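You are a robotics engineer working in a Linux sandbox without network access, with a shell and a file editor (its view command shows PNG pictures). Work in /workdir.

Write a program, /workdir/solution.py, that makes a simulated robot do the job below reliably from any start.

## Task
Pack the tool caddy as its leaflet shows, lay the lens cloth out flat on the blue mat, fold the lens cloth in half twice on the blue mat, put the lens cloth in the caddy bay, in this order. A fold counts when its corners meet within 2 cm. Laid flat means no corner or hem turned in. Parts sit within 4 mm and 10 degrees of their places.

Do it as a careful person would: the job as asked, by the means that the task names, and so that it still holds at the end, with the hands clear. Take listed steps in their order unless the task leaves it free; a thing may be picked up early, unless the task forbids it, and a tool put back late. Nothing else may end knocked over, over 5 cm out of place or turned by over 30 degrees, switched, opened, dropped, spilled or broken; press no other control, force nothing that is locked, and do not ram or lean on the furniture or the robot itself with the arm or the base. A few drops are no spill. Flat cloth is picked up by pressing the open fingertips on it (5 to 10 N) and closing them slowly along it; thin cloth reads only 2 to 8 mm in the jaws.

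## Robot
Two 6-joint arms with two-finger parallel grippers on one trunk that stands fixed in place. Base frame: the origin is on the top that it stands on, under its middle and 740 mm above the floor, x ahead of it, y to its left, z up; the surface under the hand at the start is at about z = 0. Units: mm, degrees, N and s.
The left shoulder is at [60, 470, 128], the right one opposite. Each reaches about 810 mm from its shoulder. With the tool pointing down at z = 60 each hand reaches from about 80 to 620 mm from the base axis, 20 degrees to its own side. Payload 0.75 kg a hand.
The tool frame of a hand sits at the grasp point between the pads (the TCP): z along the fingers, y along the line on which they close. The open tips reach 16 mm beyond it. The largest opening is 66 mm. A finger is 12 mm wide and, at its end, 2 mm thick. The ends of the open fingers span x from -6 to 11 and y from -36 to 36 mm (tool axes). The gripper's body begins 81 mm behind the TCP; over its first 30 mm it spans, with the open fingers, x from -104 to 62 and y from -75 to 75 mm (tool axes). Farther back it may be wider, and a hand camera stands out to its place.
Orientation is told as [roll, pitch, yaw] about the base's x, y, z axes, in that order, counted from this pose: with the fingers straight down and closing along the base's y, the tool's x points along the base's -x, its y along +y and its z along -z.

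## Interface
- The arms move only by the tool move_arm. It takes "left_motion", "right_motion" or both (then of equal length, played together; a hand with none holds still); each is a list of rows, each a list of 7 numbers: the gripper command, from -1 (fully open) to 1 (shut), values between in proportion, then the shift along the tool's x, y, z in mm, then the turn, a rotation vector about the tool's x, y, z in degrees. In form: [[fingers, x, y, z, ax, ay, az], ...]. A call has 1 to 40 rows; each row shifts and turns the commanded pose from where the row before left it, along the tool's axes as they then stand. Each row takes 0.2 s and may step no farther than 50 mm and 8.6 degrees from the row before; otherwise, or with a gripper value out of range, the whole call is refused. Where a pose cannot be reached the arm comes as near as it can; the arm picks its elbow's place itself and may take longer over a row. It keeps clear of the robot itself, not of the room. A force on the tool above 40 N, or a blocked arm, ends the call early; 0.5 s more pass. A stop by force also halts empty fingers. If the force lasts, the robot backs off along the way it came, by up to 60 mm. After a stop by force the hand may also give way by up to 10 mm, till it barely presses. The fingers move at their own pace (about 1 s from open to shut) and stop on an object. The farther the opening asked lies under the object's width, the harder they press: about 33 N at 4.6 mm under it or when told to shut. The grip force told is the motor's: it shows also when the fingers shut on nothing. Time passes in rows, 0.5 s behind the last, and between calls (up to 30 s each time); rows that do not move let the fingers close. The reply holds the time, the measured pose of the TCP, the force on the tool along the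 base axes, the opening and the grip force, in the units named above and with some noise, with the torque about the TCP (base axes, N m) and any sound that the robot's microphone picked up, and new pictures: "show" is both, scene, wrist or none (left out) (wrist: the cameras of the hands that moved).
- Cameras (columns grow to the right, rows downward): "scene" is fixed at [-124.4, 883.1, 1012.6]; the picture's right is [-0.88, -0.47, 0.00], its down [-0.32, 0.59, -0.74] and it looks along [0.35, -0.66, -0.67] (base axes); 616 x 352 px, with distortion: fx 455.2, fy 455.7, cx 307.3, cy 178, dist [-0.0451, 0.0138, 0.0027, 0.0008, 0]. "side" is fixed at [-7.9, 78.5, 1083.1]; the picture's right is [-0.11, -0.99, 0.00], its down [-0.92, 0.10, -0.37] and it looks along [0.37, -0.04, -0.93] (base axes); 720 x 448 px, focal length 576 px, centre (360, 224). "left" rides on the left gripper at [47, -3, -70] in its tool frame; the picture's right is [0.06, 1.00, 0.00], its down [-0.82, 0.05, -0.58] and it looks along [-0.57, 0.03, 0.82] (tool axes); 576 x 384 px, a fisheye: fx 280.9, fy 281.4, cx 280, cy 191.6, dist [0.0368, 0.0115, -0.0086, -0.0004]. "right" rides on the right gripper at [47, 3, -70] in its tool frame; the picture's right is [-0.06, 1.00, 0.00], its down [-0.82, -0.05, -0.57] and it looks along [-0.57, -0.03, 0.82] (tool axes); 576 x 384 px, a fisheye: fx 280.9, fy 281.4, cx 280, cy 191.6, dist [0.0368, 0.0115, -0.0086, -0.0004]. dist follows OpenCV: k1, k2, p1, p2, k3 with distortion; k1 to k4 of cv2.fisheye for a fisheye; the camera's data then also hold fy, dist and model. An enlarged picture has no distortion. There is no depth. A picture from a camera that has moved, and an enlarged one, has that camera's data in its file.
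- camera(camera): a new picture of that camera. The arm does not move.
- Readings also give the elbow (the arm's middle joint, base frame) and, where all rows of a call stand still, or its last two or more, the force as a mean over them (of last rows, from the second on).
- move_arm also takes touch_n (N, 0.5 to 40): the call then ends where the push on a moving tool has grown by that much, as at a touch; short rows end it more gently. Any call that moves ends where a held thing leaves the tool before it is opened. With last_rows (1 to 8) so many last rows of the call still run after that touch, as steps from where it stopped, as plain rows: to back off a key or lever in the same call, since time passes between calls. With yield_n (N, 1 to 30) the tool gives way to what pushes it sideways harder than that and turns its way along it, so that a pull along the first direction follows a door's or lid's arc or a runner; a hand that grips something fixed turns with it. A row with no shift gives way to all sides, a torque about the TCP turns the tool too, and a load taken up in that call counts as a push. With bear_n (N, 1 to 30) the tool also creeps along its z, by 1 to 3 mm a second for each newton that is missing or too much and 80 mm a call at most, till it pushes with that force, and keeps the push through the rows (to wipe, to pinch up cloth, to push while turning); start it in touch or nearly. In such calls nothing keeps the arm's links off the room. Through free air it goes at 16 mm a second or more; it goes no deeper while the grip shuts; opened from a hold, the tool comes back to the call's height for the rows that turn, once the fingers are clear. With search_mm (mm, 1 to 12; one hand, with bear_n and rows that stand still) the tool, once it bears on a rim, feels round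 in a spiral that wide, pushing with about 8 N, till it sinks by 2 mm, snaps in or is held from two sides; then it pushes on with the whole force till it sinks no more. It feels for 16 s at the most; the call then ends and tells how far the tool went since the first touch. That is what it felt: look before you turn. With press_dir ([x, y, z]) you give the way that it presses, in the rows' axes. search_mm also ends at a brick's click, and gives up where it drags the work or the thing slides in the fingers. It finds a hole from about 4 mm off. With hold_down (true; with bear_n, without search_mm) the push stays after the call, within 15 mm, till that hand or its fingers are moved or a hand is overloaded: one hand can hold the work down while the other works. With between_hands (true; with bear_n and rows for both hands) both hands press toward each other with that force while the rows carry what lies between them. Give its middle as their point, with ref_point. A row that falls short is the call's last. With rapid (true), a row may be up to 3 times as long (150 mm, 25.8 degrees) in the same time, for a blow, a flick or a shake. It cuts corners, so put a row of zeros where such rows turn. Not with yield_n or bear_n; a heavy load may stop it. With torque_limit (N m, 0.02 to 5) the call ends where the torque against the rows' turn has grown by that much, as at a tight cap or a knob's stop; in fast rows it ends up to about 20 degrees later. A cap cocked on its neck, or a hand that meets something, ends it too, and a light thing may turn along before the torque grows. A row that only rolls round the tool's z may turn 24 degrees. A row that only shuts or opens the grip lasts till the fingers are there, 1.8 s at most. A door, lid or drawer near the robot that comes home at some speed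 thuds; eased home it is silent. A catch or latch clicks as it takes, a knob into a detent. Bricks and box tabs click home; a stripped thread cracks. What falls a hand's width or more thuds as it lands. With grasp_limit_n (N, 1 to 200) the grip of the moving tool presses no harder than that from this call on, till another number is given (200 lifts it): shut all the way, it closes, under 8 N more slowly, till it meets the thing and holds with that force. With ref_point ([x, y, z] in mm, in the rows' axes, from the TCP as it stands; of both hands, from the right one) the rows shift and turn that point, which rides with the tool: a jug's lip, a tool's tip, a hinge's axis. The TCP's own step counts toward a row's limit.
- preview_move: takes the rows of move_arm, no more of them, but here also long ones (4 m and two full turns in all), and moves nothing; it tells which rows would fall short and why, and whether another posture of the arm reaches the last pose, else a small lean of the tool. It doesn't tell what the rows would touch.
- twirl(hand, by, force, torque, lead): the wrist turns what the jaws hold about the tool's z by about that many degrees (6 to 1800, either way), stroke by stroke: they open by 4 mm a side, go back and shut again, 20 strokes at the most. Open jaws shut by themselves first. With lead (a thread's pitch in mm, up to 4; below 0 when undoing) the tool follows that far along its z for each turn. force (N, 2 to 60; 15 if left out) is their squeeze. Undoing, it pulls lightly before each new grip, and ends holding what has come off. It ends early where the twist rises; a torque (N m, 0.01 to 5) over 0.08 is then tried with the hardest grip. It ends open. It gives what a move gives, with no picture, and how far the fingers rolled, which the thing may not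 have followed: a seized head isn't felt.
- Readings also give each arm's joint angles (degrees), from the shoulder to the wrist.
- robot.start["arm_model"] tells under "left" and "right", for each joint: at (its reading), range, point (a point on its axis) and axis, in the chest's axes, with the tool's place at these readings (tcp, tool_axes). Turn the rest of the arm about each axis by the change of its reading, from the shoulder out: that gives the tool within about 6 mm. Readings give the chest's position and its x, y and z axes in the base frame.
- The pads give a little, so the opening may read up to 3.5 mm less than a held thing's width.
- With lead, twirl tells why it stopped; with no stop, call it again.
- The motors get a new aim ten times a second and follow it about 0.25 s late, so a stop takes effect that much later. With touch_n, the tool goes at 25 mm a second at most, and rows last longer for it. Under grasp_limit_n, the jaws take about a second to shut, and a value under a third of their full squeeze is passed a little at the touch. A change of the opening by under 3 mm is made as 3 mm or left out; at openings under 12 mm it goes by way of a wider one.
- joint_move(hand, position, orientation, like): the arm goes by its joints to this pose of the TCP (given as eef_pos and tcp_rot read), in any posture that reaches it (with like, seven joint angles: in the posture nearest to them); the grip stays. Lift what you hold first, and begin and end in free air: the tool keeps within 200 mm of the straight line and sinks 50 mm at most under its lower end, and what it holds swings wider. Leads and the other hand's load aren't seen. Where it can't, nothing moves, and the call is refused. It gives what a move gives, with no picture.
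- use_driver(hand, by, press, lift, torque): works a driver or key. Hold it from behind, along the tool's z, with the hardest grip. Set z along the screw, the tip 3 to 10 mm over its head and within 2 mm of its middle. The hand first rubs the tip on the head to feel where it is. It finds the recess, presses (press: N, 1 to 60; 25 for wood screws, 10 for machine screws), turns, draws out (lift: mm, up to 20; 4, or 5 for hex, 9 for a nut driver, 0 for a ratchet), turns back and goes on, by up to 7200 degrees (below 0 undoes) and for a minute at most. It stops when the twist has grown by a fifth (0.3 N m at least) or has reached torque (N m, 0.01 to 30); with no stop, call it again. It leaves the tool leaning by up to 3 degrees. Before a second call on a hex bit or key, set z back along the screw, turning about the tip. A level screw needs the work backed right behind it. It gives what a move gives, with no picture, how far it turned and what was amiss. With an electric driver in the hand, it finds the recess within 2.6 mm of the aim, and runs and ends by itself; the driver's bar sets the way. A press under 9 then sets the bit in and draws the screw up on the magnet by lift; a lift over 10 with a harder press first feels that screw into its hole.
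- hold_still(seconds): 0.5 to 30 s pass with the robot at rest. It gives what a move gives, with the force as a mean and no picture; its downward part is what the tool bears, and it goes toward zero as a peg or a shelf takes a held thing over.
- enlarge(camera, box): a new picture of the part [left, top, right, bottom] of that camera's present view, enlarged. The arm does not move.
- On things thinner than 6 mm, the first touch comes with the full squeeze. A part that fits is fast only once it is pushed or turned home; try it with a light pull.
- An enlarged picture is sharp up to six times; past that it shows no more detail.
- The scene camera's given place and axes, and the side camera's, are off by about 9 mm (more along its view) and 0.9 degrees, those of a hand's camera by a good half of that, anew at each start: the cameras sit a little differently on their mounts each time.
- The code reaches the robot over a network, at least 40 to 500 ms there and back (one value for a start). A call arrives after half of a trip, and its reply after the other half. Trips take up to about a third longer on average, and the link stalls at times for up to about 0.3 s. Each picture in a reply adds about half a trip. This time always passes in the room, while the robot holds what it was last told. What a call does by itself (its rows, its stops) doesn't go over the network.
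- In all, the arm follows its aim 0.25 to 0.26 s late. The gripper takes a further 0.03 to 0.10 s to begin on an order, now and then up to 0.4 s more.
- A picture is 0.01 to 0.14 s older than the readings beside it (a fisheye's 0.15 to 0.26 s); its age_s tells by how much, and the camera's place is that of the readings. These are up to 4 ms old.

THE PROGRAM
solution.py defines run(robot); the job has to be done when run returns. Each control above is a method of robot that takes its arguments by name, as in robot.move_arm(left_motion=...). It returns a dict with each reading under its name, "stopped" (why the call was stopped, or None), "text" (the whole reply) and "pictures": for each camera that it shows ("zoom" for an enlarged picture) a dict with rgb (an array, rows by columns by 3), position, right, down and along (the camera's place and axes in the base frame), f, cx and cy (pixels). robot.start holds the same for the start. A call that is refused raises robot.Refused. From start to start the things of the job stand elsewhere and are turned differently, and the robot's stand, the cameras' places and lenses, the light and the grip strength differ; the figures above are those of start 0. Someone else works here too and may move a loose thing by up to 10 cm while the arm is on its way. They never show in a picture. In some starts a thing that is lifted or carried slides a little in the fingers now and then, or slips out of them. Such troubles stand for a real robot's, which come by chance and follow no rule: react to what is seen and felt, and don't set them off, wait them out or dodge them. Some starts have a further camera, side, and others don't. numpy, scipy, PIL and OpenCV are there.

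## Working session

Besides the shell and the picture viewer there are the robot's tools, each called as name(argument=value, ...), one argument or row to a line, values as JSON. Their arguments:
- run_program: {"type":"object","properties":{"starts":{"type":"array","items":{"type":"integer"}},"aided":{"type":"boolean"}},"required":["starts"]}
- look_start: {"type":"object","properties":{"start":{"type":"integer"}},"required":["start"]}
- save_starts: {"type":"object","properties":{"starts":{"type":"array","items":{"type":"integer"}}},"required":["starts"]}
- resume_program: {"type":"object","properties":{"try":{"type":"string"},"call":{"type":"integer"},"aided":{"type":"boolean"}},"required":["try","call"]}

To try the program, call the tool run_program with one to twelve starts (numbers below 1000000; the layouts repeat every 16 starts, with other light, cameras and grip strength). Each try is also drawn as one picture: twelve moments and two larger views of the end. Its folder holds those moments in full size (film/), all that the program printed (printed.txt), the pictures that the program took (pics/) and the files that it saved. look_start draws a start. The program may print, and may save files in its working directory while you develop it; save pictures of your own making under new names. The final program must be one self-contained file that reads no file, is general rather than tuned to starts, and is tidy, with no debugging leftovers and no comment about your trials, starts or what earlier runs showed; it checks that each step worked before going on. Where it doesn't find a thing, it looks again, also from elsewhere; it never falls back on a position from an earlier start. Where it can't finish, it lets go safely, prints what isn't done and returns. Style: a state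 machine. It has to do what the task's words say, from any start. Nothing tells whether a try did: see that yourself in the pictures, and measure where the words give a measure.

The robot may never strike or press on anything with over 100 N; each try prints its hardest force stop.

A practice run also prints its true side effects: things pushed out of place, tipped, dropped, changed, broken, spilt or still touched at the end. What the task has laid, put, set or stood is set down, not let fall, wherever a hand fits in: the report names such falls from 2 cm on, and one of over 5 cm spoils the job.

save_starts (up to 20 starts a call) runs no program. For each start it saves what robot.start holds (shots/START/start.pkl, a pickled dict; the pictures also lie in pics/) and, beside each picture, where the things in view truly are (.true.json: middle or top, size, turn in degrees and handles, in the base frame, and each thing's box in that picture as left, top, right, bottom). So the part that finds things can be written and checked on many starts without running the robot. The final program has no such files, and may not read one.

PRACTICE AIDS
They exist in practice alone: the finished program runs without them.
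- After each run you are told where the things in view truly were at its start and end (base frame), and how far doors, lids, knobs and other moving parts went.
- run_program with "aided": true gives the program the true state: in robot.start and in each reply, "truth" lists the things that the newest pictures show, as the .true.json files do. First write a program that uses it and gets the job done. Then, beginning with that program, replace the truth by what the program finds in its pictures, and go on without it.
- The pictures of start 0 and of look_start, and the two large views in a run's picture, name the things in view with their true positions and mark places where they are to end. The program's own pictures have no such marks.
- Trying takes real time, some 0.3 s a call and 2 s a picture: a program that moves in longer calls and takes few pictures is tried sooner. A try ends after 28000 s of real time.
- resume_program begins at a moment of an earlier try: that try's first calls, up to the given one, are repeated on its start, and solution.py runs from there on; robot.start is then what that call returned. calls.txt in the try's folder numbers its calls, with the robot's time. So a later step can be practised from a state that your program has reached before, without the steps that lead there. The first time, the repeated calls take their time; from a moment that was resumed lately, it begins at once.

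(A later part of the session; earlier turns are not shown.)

View /workdir/tmp/a.png

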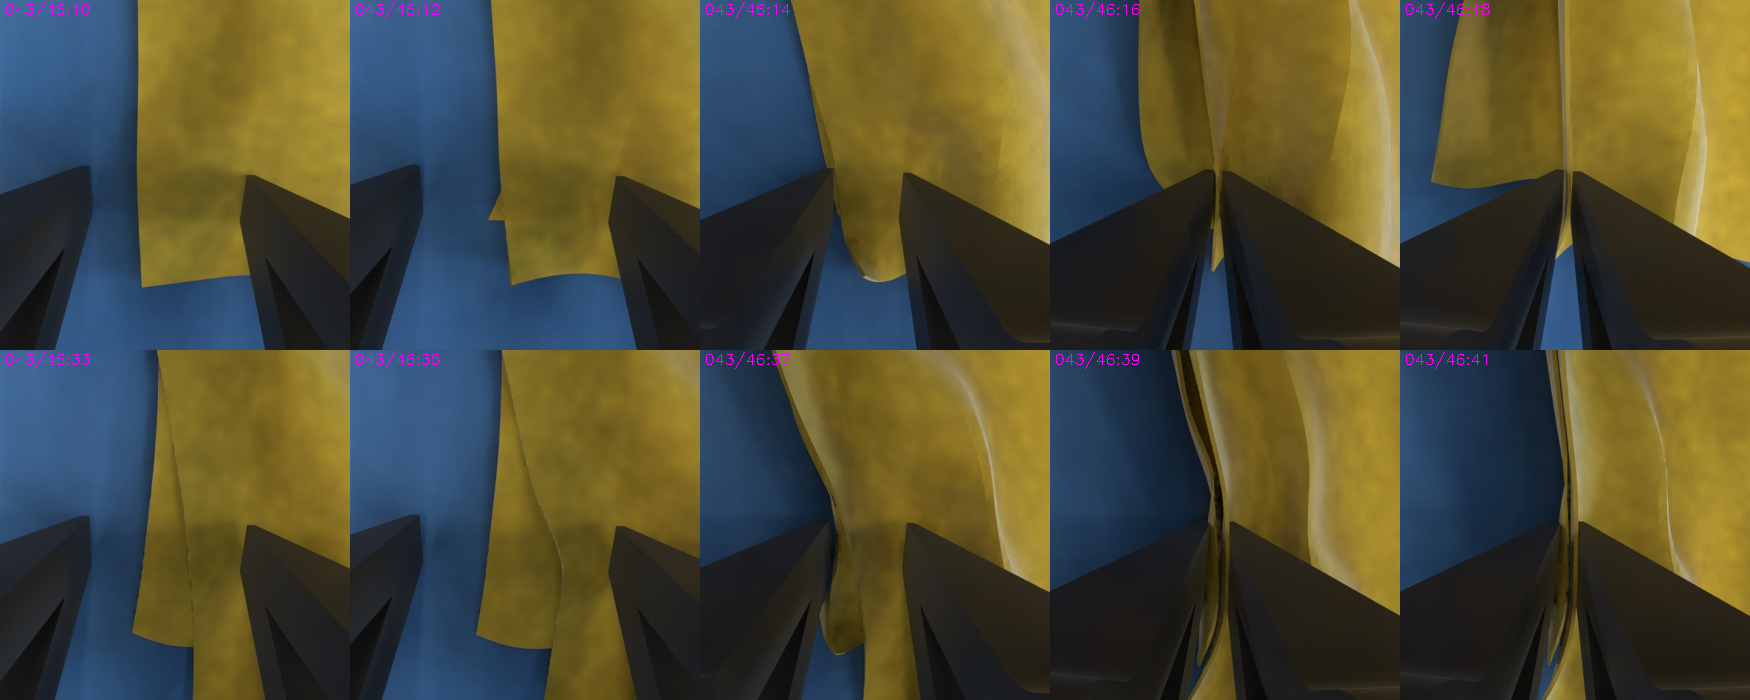

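```bash
cd /workdir && ls && wc -l src/*.py
```

```text
aik.py
ba.py
ba2.py
ba3.py
build.py
calls.py
cover.py
crops.py
dev
dry10.py
dryc.py
dryp.py
ed.py
err.py
fake.py
fing.py
fingfit.py
fric.py
fric2.py
fric3.py
fric4.py
geo.py
go.sh
kin.py
lay.py
lib.py
m.py
mont.py
off.py
pdata.py
pic.py
pics
runs
shots
solution.py
src
src_036
start0
t_cal.py
tmp
tune.py
tv.py
z.py
zc.py
   210 src/a_geometry.py
   216 src/b_vision.py
   450 src/c_robot.py
   231 src/d_fixtures.py
   178 src/e_parts.py
   111 src/f_workplace.py
   451 src/g_packing.py
   120 src/h_outline.py
   329 src/i_hands.py
   437 src/j_cloth.py
    26 src/k_main.py
  2759 total
```

```bash
cd /workdir && cat src/i_hands.py
```

```text
# ---------------------------------------------------------------- handling the cloth

def along(angle):
    """Level unit vector of a heading."""
    return about_z(angle)[:, 0]


def at_height(point, height):
    return np.array([point[0], point[1], height], float)


@dataclass
class Station:
    """A place for the middle of the fingertips, and the height of their lowest corner."""

    point: np.ndarray
    way: float                  # heading of the line on which the fingers close
    roll: float = 0.0           # of the fingers toward that heading
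    opening: float = 0.0
    firm: bool = False          # the hand may not tilt any further to get there
    most_lean: float = 90.0
    lean_cost: float = 1.0

    def raised(self, height):
        return replace(self, point=self.point + height * UP)


def joined(*parts):
    """Tracks made of the given pieces, one after the other."""
    return {arm: [station for part in parts for station in part[arm]] for arm in parts[0]}


def first(tracks, count=1):
    return {arm: track[:count] for arm, track in tracks.items()}


@dataclass
class Hold:
    """How a hand holds the cloth: to which side of the closing line its camera looks, and its lean that way."""

    arm: Arm
    side: int
    lean: float

    def pose(self, station):
        yaw = station.way + 90 * self.side
        outward = unit(((station.point - self.arm.shoulder) @ about_z(yaw))[:2])
        lean = np.clip(self.lean, -station.most_lean, station.most_lean)
        for extra in range(0, 1 if station.firm else 41, 2):
            pose = fingers_at(station.point, yaw, lean + 0.6 * extra * outward[0],
                              extra * outward[1] - self.side * station.roll, station.opening)
            if self.arm.at_ease(pose):
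                break
        return pose


@dataclass
class Pinch:
    """The inner finger presses on the cloth and stays; the outer one sweeps the cloth up against it."""

    anchor: np.ndarray          # under the inner finger, at the height of the outer one
    way: float                  # heading from the outer finger to the inner one
    width: float
    depth: float                # of the anchor from the cloth's edge
    aside: float = 0.0          # how far to the left of a corner it lies, if it is near one
    stack: float = 0.0          # how much higher the inner finger lies
    draw: float = 0.0           # how far the inner finger first draws the upper layer back from the edge

    @classmethod
    def at_edge(cls, point, way, depth, aside, stack, draw=0.0):
        """The pinch that begins with the outer finger beside the cloth, so that it gathers all layers."""
        return cls(point + about_z(way) @ (depth, aside, 0), way, depth + 9 + 3 * (not aside and not draw), depth, aside, stack, draw)

    @classmethod
    def on_top(cls, outline, near, way, reach=60):
        """The pinch nearest to a point at which both fingertips come down on the cloth; None if there is none."""
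        middles, half = near + level(grid(span(reach, 2), span(reach, 2)), 0), 16 * along(way)
        middles = middles[np.minimum(outline.depth(middles - half), outline.depth(middles + half)) > 9]
        if not len(middles):
            return None
        return cls(middles[np.linalg.norm(middles - near, axis=1).argmin()] + half, way, 32.0, 41.0)

    @property
    def middle(self):
        return self.anchor - along(self.way) * self.width / 2

    def margins(self, outline):
        """The depth and the place aside that this pinch has on an outline."""
        inward, left = along(self.way), along(self.way + 90)
        depth = (self.anchor - outline.edge(self.anchor, -inward)) @ inward
        if not self.aside:
            return np.array([depth, 0.0])
        middle = self.anchor - inward * min(self.width, depth) / 2
        return np.array([depth, (middle - outline.edge(middle, -np.sign(self.aside) * left)) @ left])

    def fitted(self, outline, misses=0):
        """The same pinch on a new outline, deeper after misses; None if the cloth is no longer about there."""
        if not self.stack:
            inward = unit((outline.middle - self.middle) * (1, 1, 0))
            return self.on_top(outline, self.middle + 5 * bool(misses) * inward, self.way, 20)
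        deeper = 4 * bool(misses)
        pinch = replace(self, anchor=self.anchor + np.sign(self.aside) * 8 * along(self.way + 90),
                        width=self.width + deeper, depth=self.depth + deeper)
        for _ in range(3):
            if outline.depth(pinch.anchor) < 0:
                return None
            shift = (pinch.depth, pinch.aside) - pinch.margins(outline)
            pinch = replace(pinch, anchor=pinch.anchor + about_z(self.way)[:, :2] @ shift)
        return pinch if np.linalg.norm(pinch.anchor - self.anchor) < 30 else None

    def station(self, share=0.0, lift=0.0):
        """The fingers when they have closed by a share of the way."""
        width = self.width * (1 - share)
        slope = self.stack / max(width, 12.0)
        middle = self.anchor - along(self.way) * width / 2 * np.sqrt(1 - slope ** 2)
        return Station(middle + lift * UP, self.way, np.degrees(np.arcsin(slope)), width, firm=True,
                       lean_cost=8 if self.draw else 1)

    def shifted(self, inward):
        return replace(self, anchor=self.anchor + inward * along(self.way))

    def opened(self, by):
        """The pinch when the inner finger has drawn the upper layer that far back."""
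        return replace(self.shifted(by), width=self.width + by)

    @property
    def closing(self):
        """The stations from the first touch until the fingers are shut.

        Where the outer finger bears the whole push, the hand trails, and its command leads by as much.
        """
        drawing = [replace(self.opened(min(by, self.draw)), stack=1.0).station()
                   for by in np.arange(0, self.draw + 8, 4.0) if self.draw]
        leading = self.opened(self.draw).shifted(6.0 * bool(self.draw))
        return drawing + [leading.station(share) for share in np.linspace(0, 1, int(leading.width / 4.5) + 1)]

    @property
    def lifted(self):
        """The shut fingers just off the table."""
        return self.shifted(self.draw if self.stack else -self.width / 2).station(1.0, 16)

    @property
    def stations(self):
        return [self.station(), self.opened(self.draw).station(1.0), self.station(lift=HOVER)]


@dataclass
class Stroke:
    """One fingertip holds the upper layer down; the other slides away from it and smooths that layer."""

    end: np.ndarray             # where the cloth's edge is to lie, at the height of what it lies on
    way: float
    layers: int

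    def station(self, width, lift=0.0):
        slope = 0.3 * LAYER * self.layers / max(width, 20.0)
        middle = self.end + along(self.way) * (10 - WIDEST + width / 2) + (0.55 * LAYER * self.layers + lift) * UP
        return Station(middle, self.way, np.degrees(np.arcsin(slope)), width, firm=True)

    @property
    def stations(self):
        return [self.station(12, HOVER), self.station(12), self.station(WIDEST), self.station(WIDEST, HOVER)]


HOVER = 45.0


def arm_gap(first, second):
    """Least distance between two arms, each given as (arm, tool pose, opening)."""
    forearms = []
    for arm, pose, _ in (first, second):
        joints = arm.calibration.joints(arm.side, pose)
        way = (about_z(joints[0]) @ about_y(joints[1] + joints[2]))[:, 2]
        forearms.append(pose[:3, 3] - HAND_LENGTH * pose[:3, 2] - np.linspace(0, FOREARM, 11)[:, None] * way)
    solids = [hand_solids(pose, opening) for _, pose, opening in (first, second)]
    return min(clearance(hand_points(*first[1:]), solids[1]), clearance(forearms[0], solids[1]) - 32,
               clearance(forearms[1], solids[0]) - 32,
               np.linalg.norm(forearms[0][:, None] - forearms[1], axis=2).min() - 64)


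class Hands:
    """Plans and plays what one hand, or both together, do with the cloth.

    A track is a list of stations; the tracks of both hands are equally long.
    """

    def __init__(self, place, large, small):
        self.place, self.large, self.small = place, large, small
        self.holds = {}

    def _options(self, arm, track, sides):
        """The holds with which an arm reaches all of a track, with their cost and poses."""
        for side, lean in itertools.product(sides, span(40, 4)):
            hold, poses = Hold(arm, side, lean), []
            for station in track:
                poses.append(hold.pose(station))
                if not arm.at_ease(poses[-1]):
                    break
            else:
                twists = [arm.twist(pose) for pose in poses]
                if np.abs(twists).max() < 163 and np.abs(np.diff(twists)).max() < 100:
                    tilt = max(180 - tilt_of(pose) for pose in poses)
                    yield track[0].lean_cost * lean ** 2 + tilt ** 2 / 2 + abs(twists[0]), hold, poses

    def _room(self, arm, track, poses):
        return min(min(hand_gap(pose, station.opening, self.large, self.small) + 6, arm.foot_gap(pose, station.opening),
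                       apply(pose, HAND_POINTS)[:, 2].min() - 4) for station, pose in zip(track, poses))

    def plan(self, *choices, sides=None):
        """Chooses the easiest holds for any of some sets of tracks, and tells for which; None if there are none."""
        plans = [(sum(option[0] for option in options), number, options) for number, tracks in enumerate(choices)
                 for options in itertools.product(*(self._options(arm, track, (sides[arm],) if sides else (1, -1))
                                                    for arm, track in tracks.items()))]
        plans.sort(key=lambda plan: plan[0])
        room = {}
        for margin in (18, 12, 7):
            for _, number, options in plans:
                tracks = choices[number]
                for _, hold, poses in options:
                    if id(hold) not in room:
                        room[id(hold)] = self._room(hold.arm, tracks[hold.arm], poses)
                if min(room[id(hold)] for _, hold, _ in options) < margin:
                    continue
                moments = zip(*([(hold.arm, pose, station.opening) for station, pose in zip(tracks[hold.arm], poses)]
                                for _, hold, poses in options))
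                if len(options) == 1 or all(arm_gap(*moment) > margin for moment in moments):
                    self.holds = {hold.arm: hold for _, hold, _ in options}
                    return number
        return None

    def lead(self, tracks, pace=18.0, shifts=None, **options):
        """Leads the hands along their tracks; where they press on something, shifted, and one row to a station."""
        paths = {arm: [arm.pose] for arm in tracks}
        grips = {arm: [arm.grip] for arm in tracks}
        for stations in zip(*tracks.values()):
            goals = {arm: (moved(self.holds[arm].pose(station), shifts[arm] if shifts else 0),
                           1 - 2 * station.opening / WIDEST) for arm, station in zip(tracks, stations)}
            count = 1 if shifts else max(max(len(arm.line(paths[arm][-1], pose, pace)), int(abs(grip - grips[arm][-1]) / 0.4))
                                         for arm, (pose, grip) in goals.items())
            for arm, (pose, grip) in goals.items():
                paths[arm] += arm.line(paths[arm][-1], pose, pace, count=count)
                grips[arm] += np.linspace(grips[arm][-1], grip, count + 1)[1:].tolist()
        return self.place.follow({arm: path[1:] for arm, path in paths.items()}, free=not shifts,
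                                 grips={arm: values[1:] for arm, values in grips.items()}, **options)

    def reach(self, stations):
        """Brings the hands to stations above the cloth, and gives the picture of each."""
        for arm, station in stations.items():
            pose = self.holds[arm].pose(station)
            arm.set_opening(station.opening)
            if np.linalg.norm(step_between(arm.pose, pose)) > 100:
                back = unit((arm.shoulder - station.point) * (1, 1, 0)) * 50 * (len(stations) > 1)
                self.place.travel(arm, arm.eased(moved(pose, back + 50 * UP)))
        self.lead({arm: [station] for arm, station in stations.items()}, 25, look=True)
        return {arm: self.place.look(arm) for arm in stations}

    def choose(self, track):
        """The nearest hand that can follow a track alone, with the other one out of its way; None if neither can."""
        place = self.place
        for arm in sorted((place.left, place.right), key=lambda arm: np.linalg.norm(arm.tip - track[0].point)):
            if self.plan({arm: track}) is not None:
                place.make_room(arm, track[0].point)
                return arm
        return None

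    def slide(self, arm, track):
        """Presses the fingertips on the cloth, and draws it along with them."""
        self.reach({arm: track[0].raised(HOVER)})
        self.lead({arm: [track[0].raised(2)]}, 10)
        path = arm.through([self.holds[arm].pose(station) for station in track[1:]], 10)
        self.place.follow({arm: [arm.pose] * 6 + path}, free=False, look=True, bear_n=4, press_dir=(-arm.pose[2, :3]).tolist())
        arm.lose_aim()
        self.place.move(arm, raised(arm.pose, HOVER), pace=10, free=False)

    def nudge(self, start, shift):
        """Draws a point of the upper layer along with shut fingers."""
        for firm, shoulder in itertools.product((True, False), (self.place.left.shoulder, self.place.right.shoulder)):
            track = [Station(point, heading(start - shoulder) + 90, firm=firm) for point in (start, start + shift)]
            arm = self.choose(track)
            if arm:
                return self.slide(arm, track)

    def press(self, tracks, force):
        """Presses the fingertips on the cloth. Gives the shift with which each hand's command keeps that up."""
        self.lead({arm: [station.raised(6)] for arm, (station,) in tracks.items()}, 10)
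        self.lead(tracks, shifts={arm: -(1 + 3 / arm.stiffness) * UP for arm in tracks})
        shifts = {arm: (arm.pose - self.holds[arm].pose(station))[:3, 3]
                  - np.clip(4.0, force / arm.stiffness, 12 / arm.stiffness) * UP for arm, (station,) in tracks.items()}
        self.lead(tracks, shifts=shifts)
        return shifts

    def pinch(self, pinches):
        """Gathers the cloth between the fingers and lifts it a little."""
        tracks = {arm: pinch.closing for arm, pinch in pinches.items()}
        shifts = self.press(first(tracks), 9.0)
        if any(pinch.stack for pinch in pinches.values()):
            count = max(map(len, tracks.values()))
            self.lead({arm: (track[:1] * count + track)[-count:] for arm, track in tracks.items()}, shifts=shifts)
        else:
            self.place.grip(list(pinches), 0, rows=7)
        self.lead({arm: [pinch.lifted] for arm, pinch in pinches.items()}, 8, look=True)

    def wipe(self, tracks, force):
        """Presses the fingertips on the cloth, leads them along their tracks there, and lifts them."""
        self.lead(tracks, shifts=self.press(first(tracks), force))
        self.lead({arm: [track[-1].raised(HOVER)] for arm, track in tracks.items()}, 9, look=True)

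    def smooth(self, stroke):
        """Plays a stroke, if a hand can get there."""
        arm = self.choose(stroke.stations)
        if arm:
            self.reach({arm: stroke.station(12).raised(HOVER)})
            self.wipe({arm: [stroke.station(width) for width in np.linspace(12, WIDEST, 13)]}, 6.0)

    @property
    def holding(self):
        """The hands that have cloth between their shut fingers."""
        return [arm for arm in self.holds if arm.grip > 0.9 and 0.9 < arm.opening < 12]

    def withdraw(self):
        """Lifts the hands and takes them apart."""
        paths = {}
        for arm in self.holds:
            up = arm.eased(raised(arm.pose, max(10.0, 120 - arm.pose[2, 3])))
            back = arm.eased(moved(up, unit((arm.shoulder - up[:3, 3]) * (1, 1, 0)) * 50 + 20 * UP))
            paths[arm] = arm.line(arm.pose, up, 0, count=4) + arm.line(up, back, 0, count=2)
        self.place.follow(paths)
```

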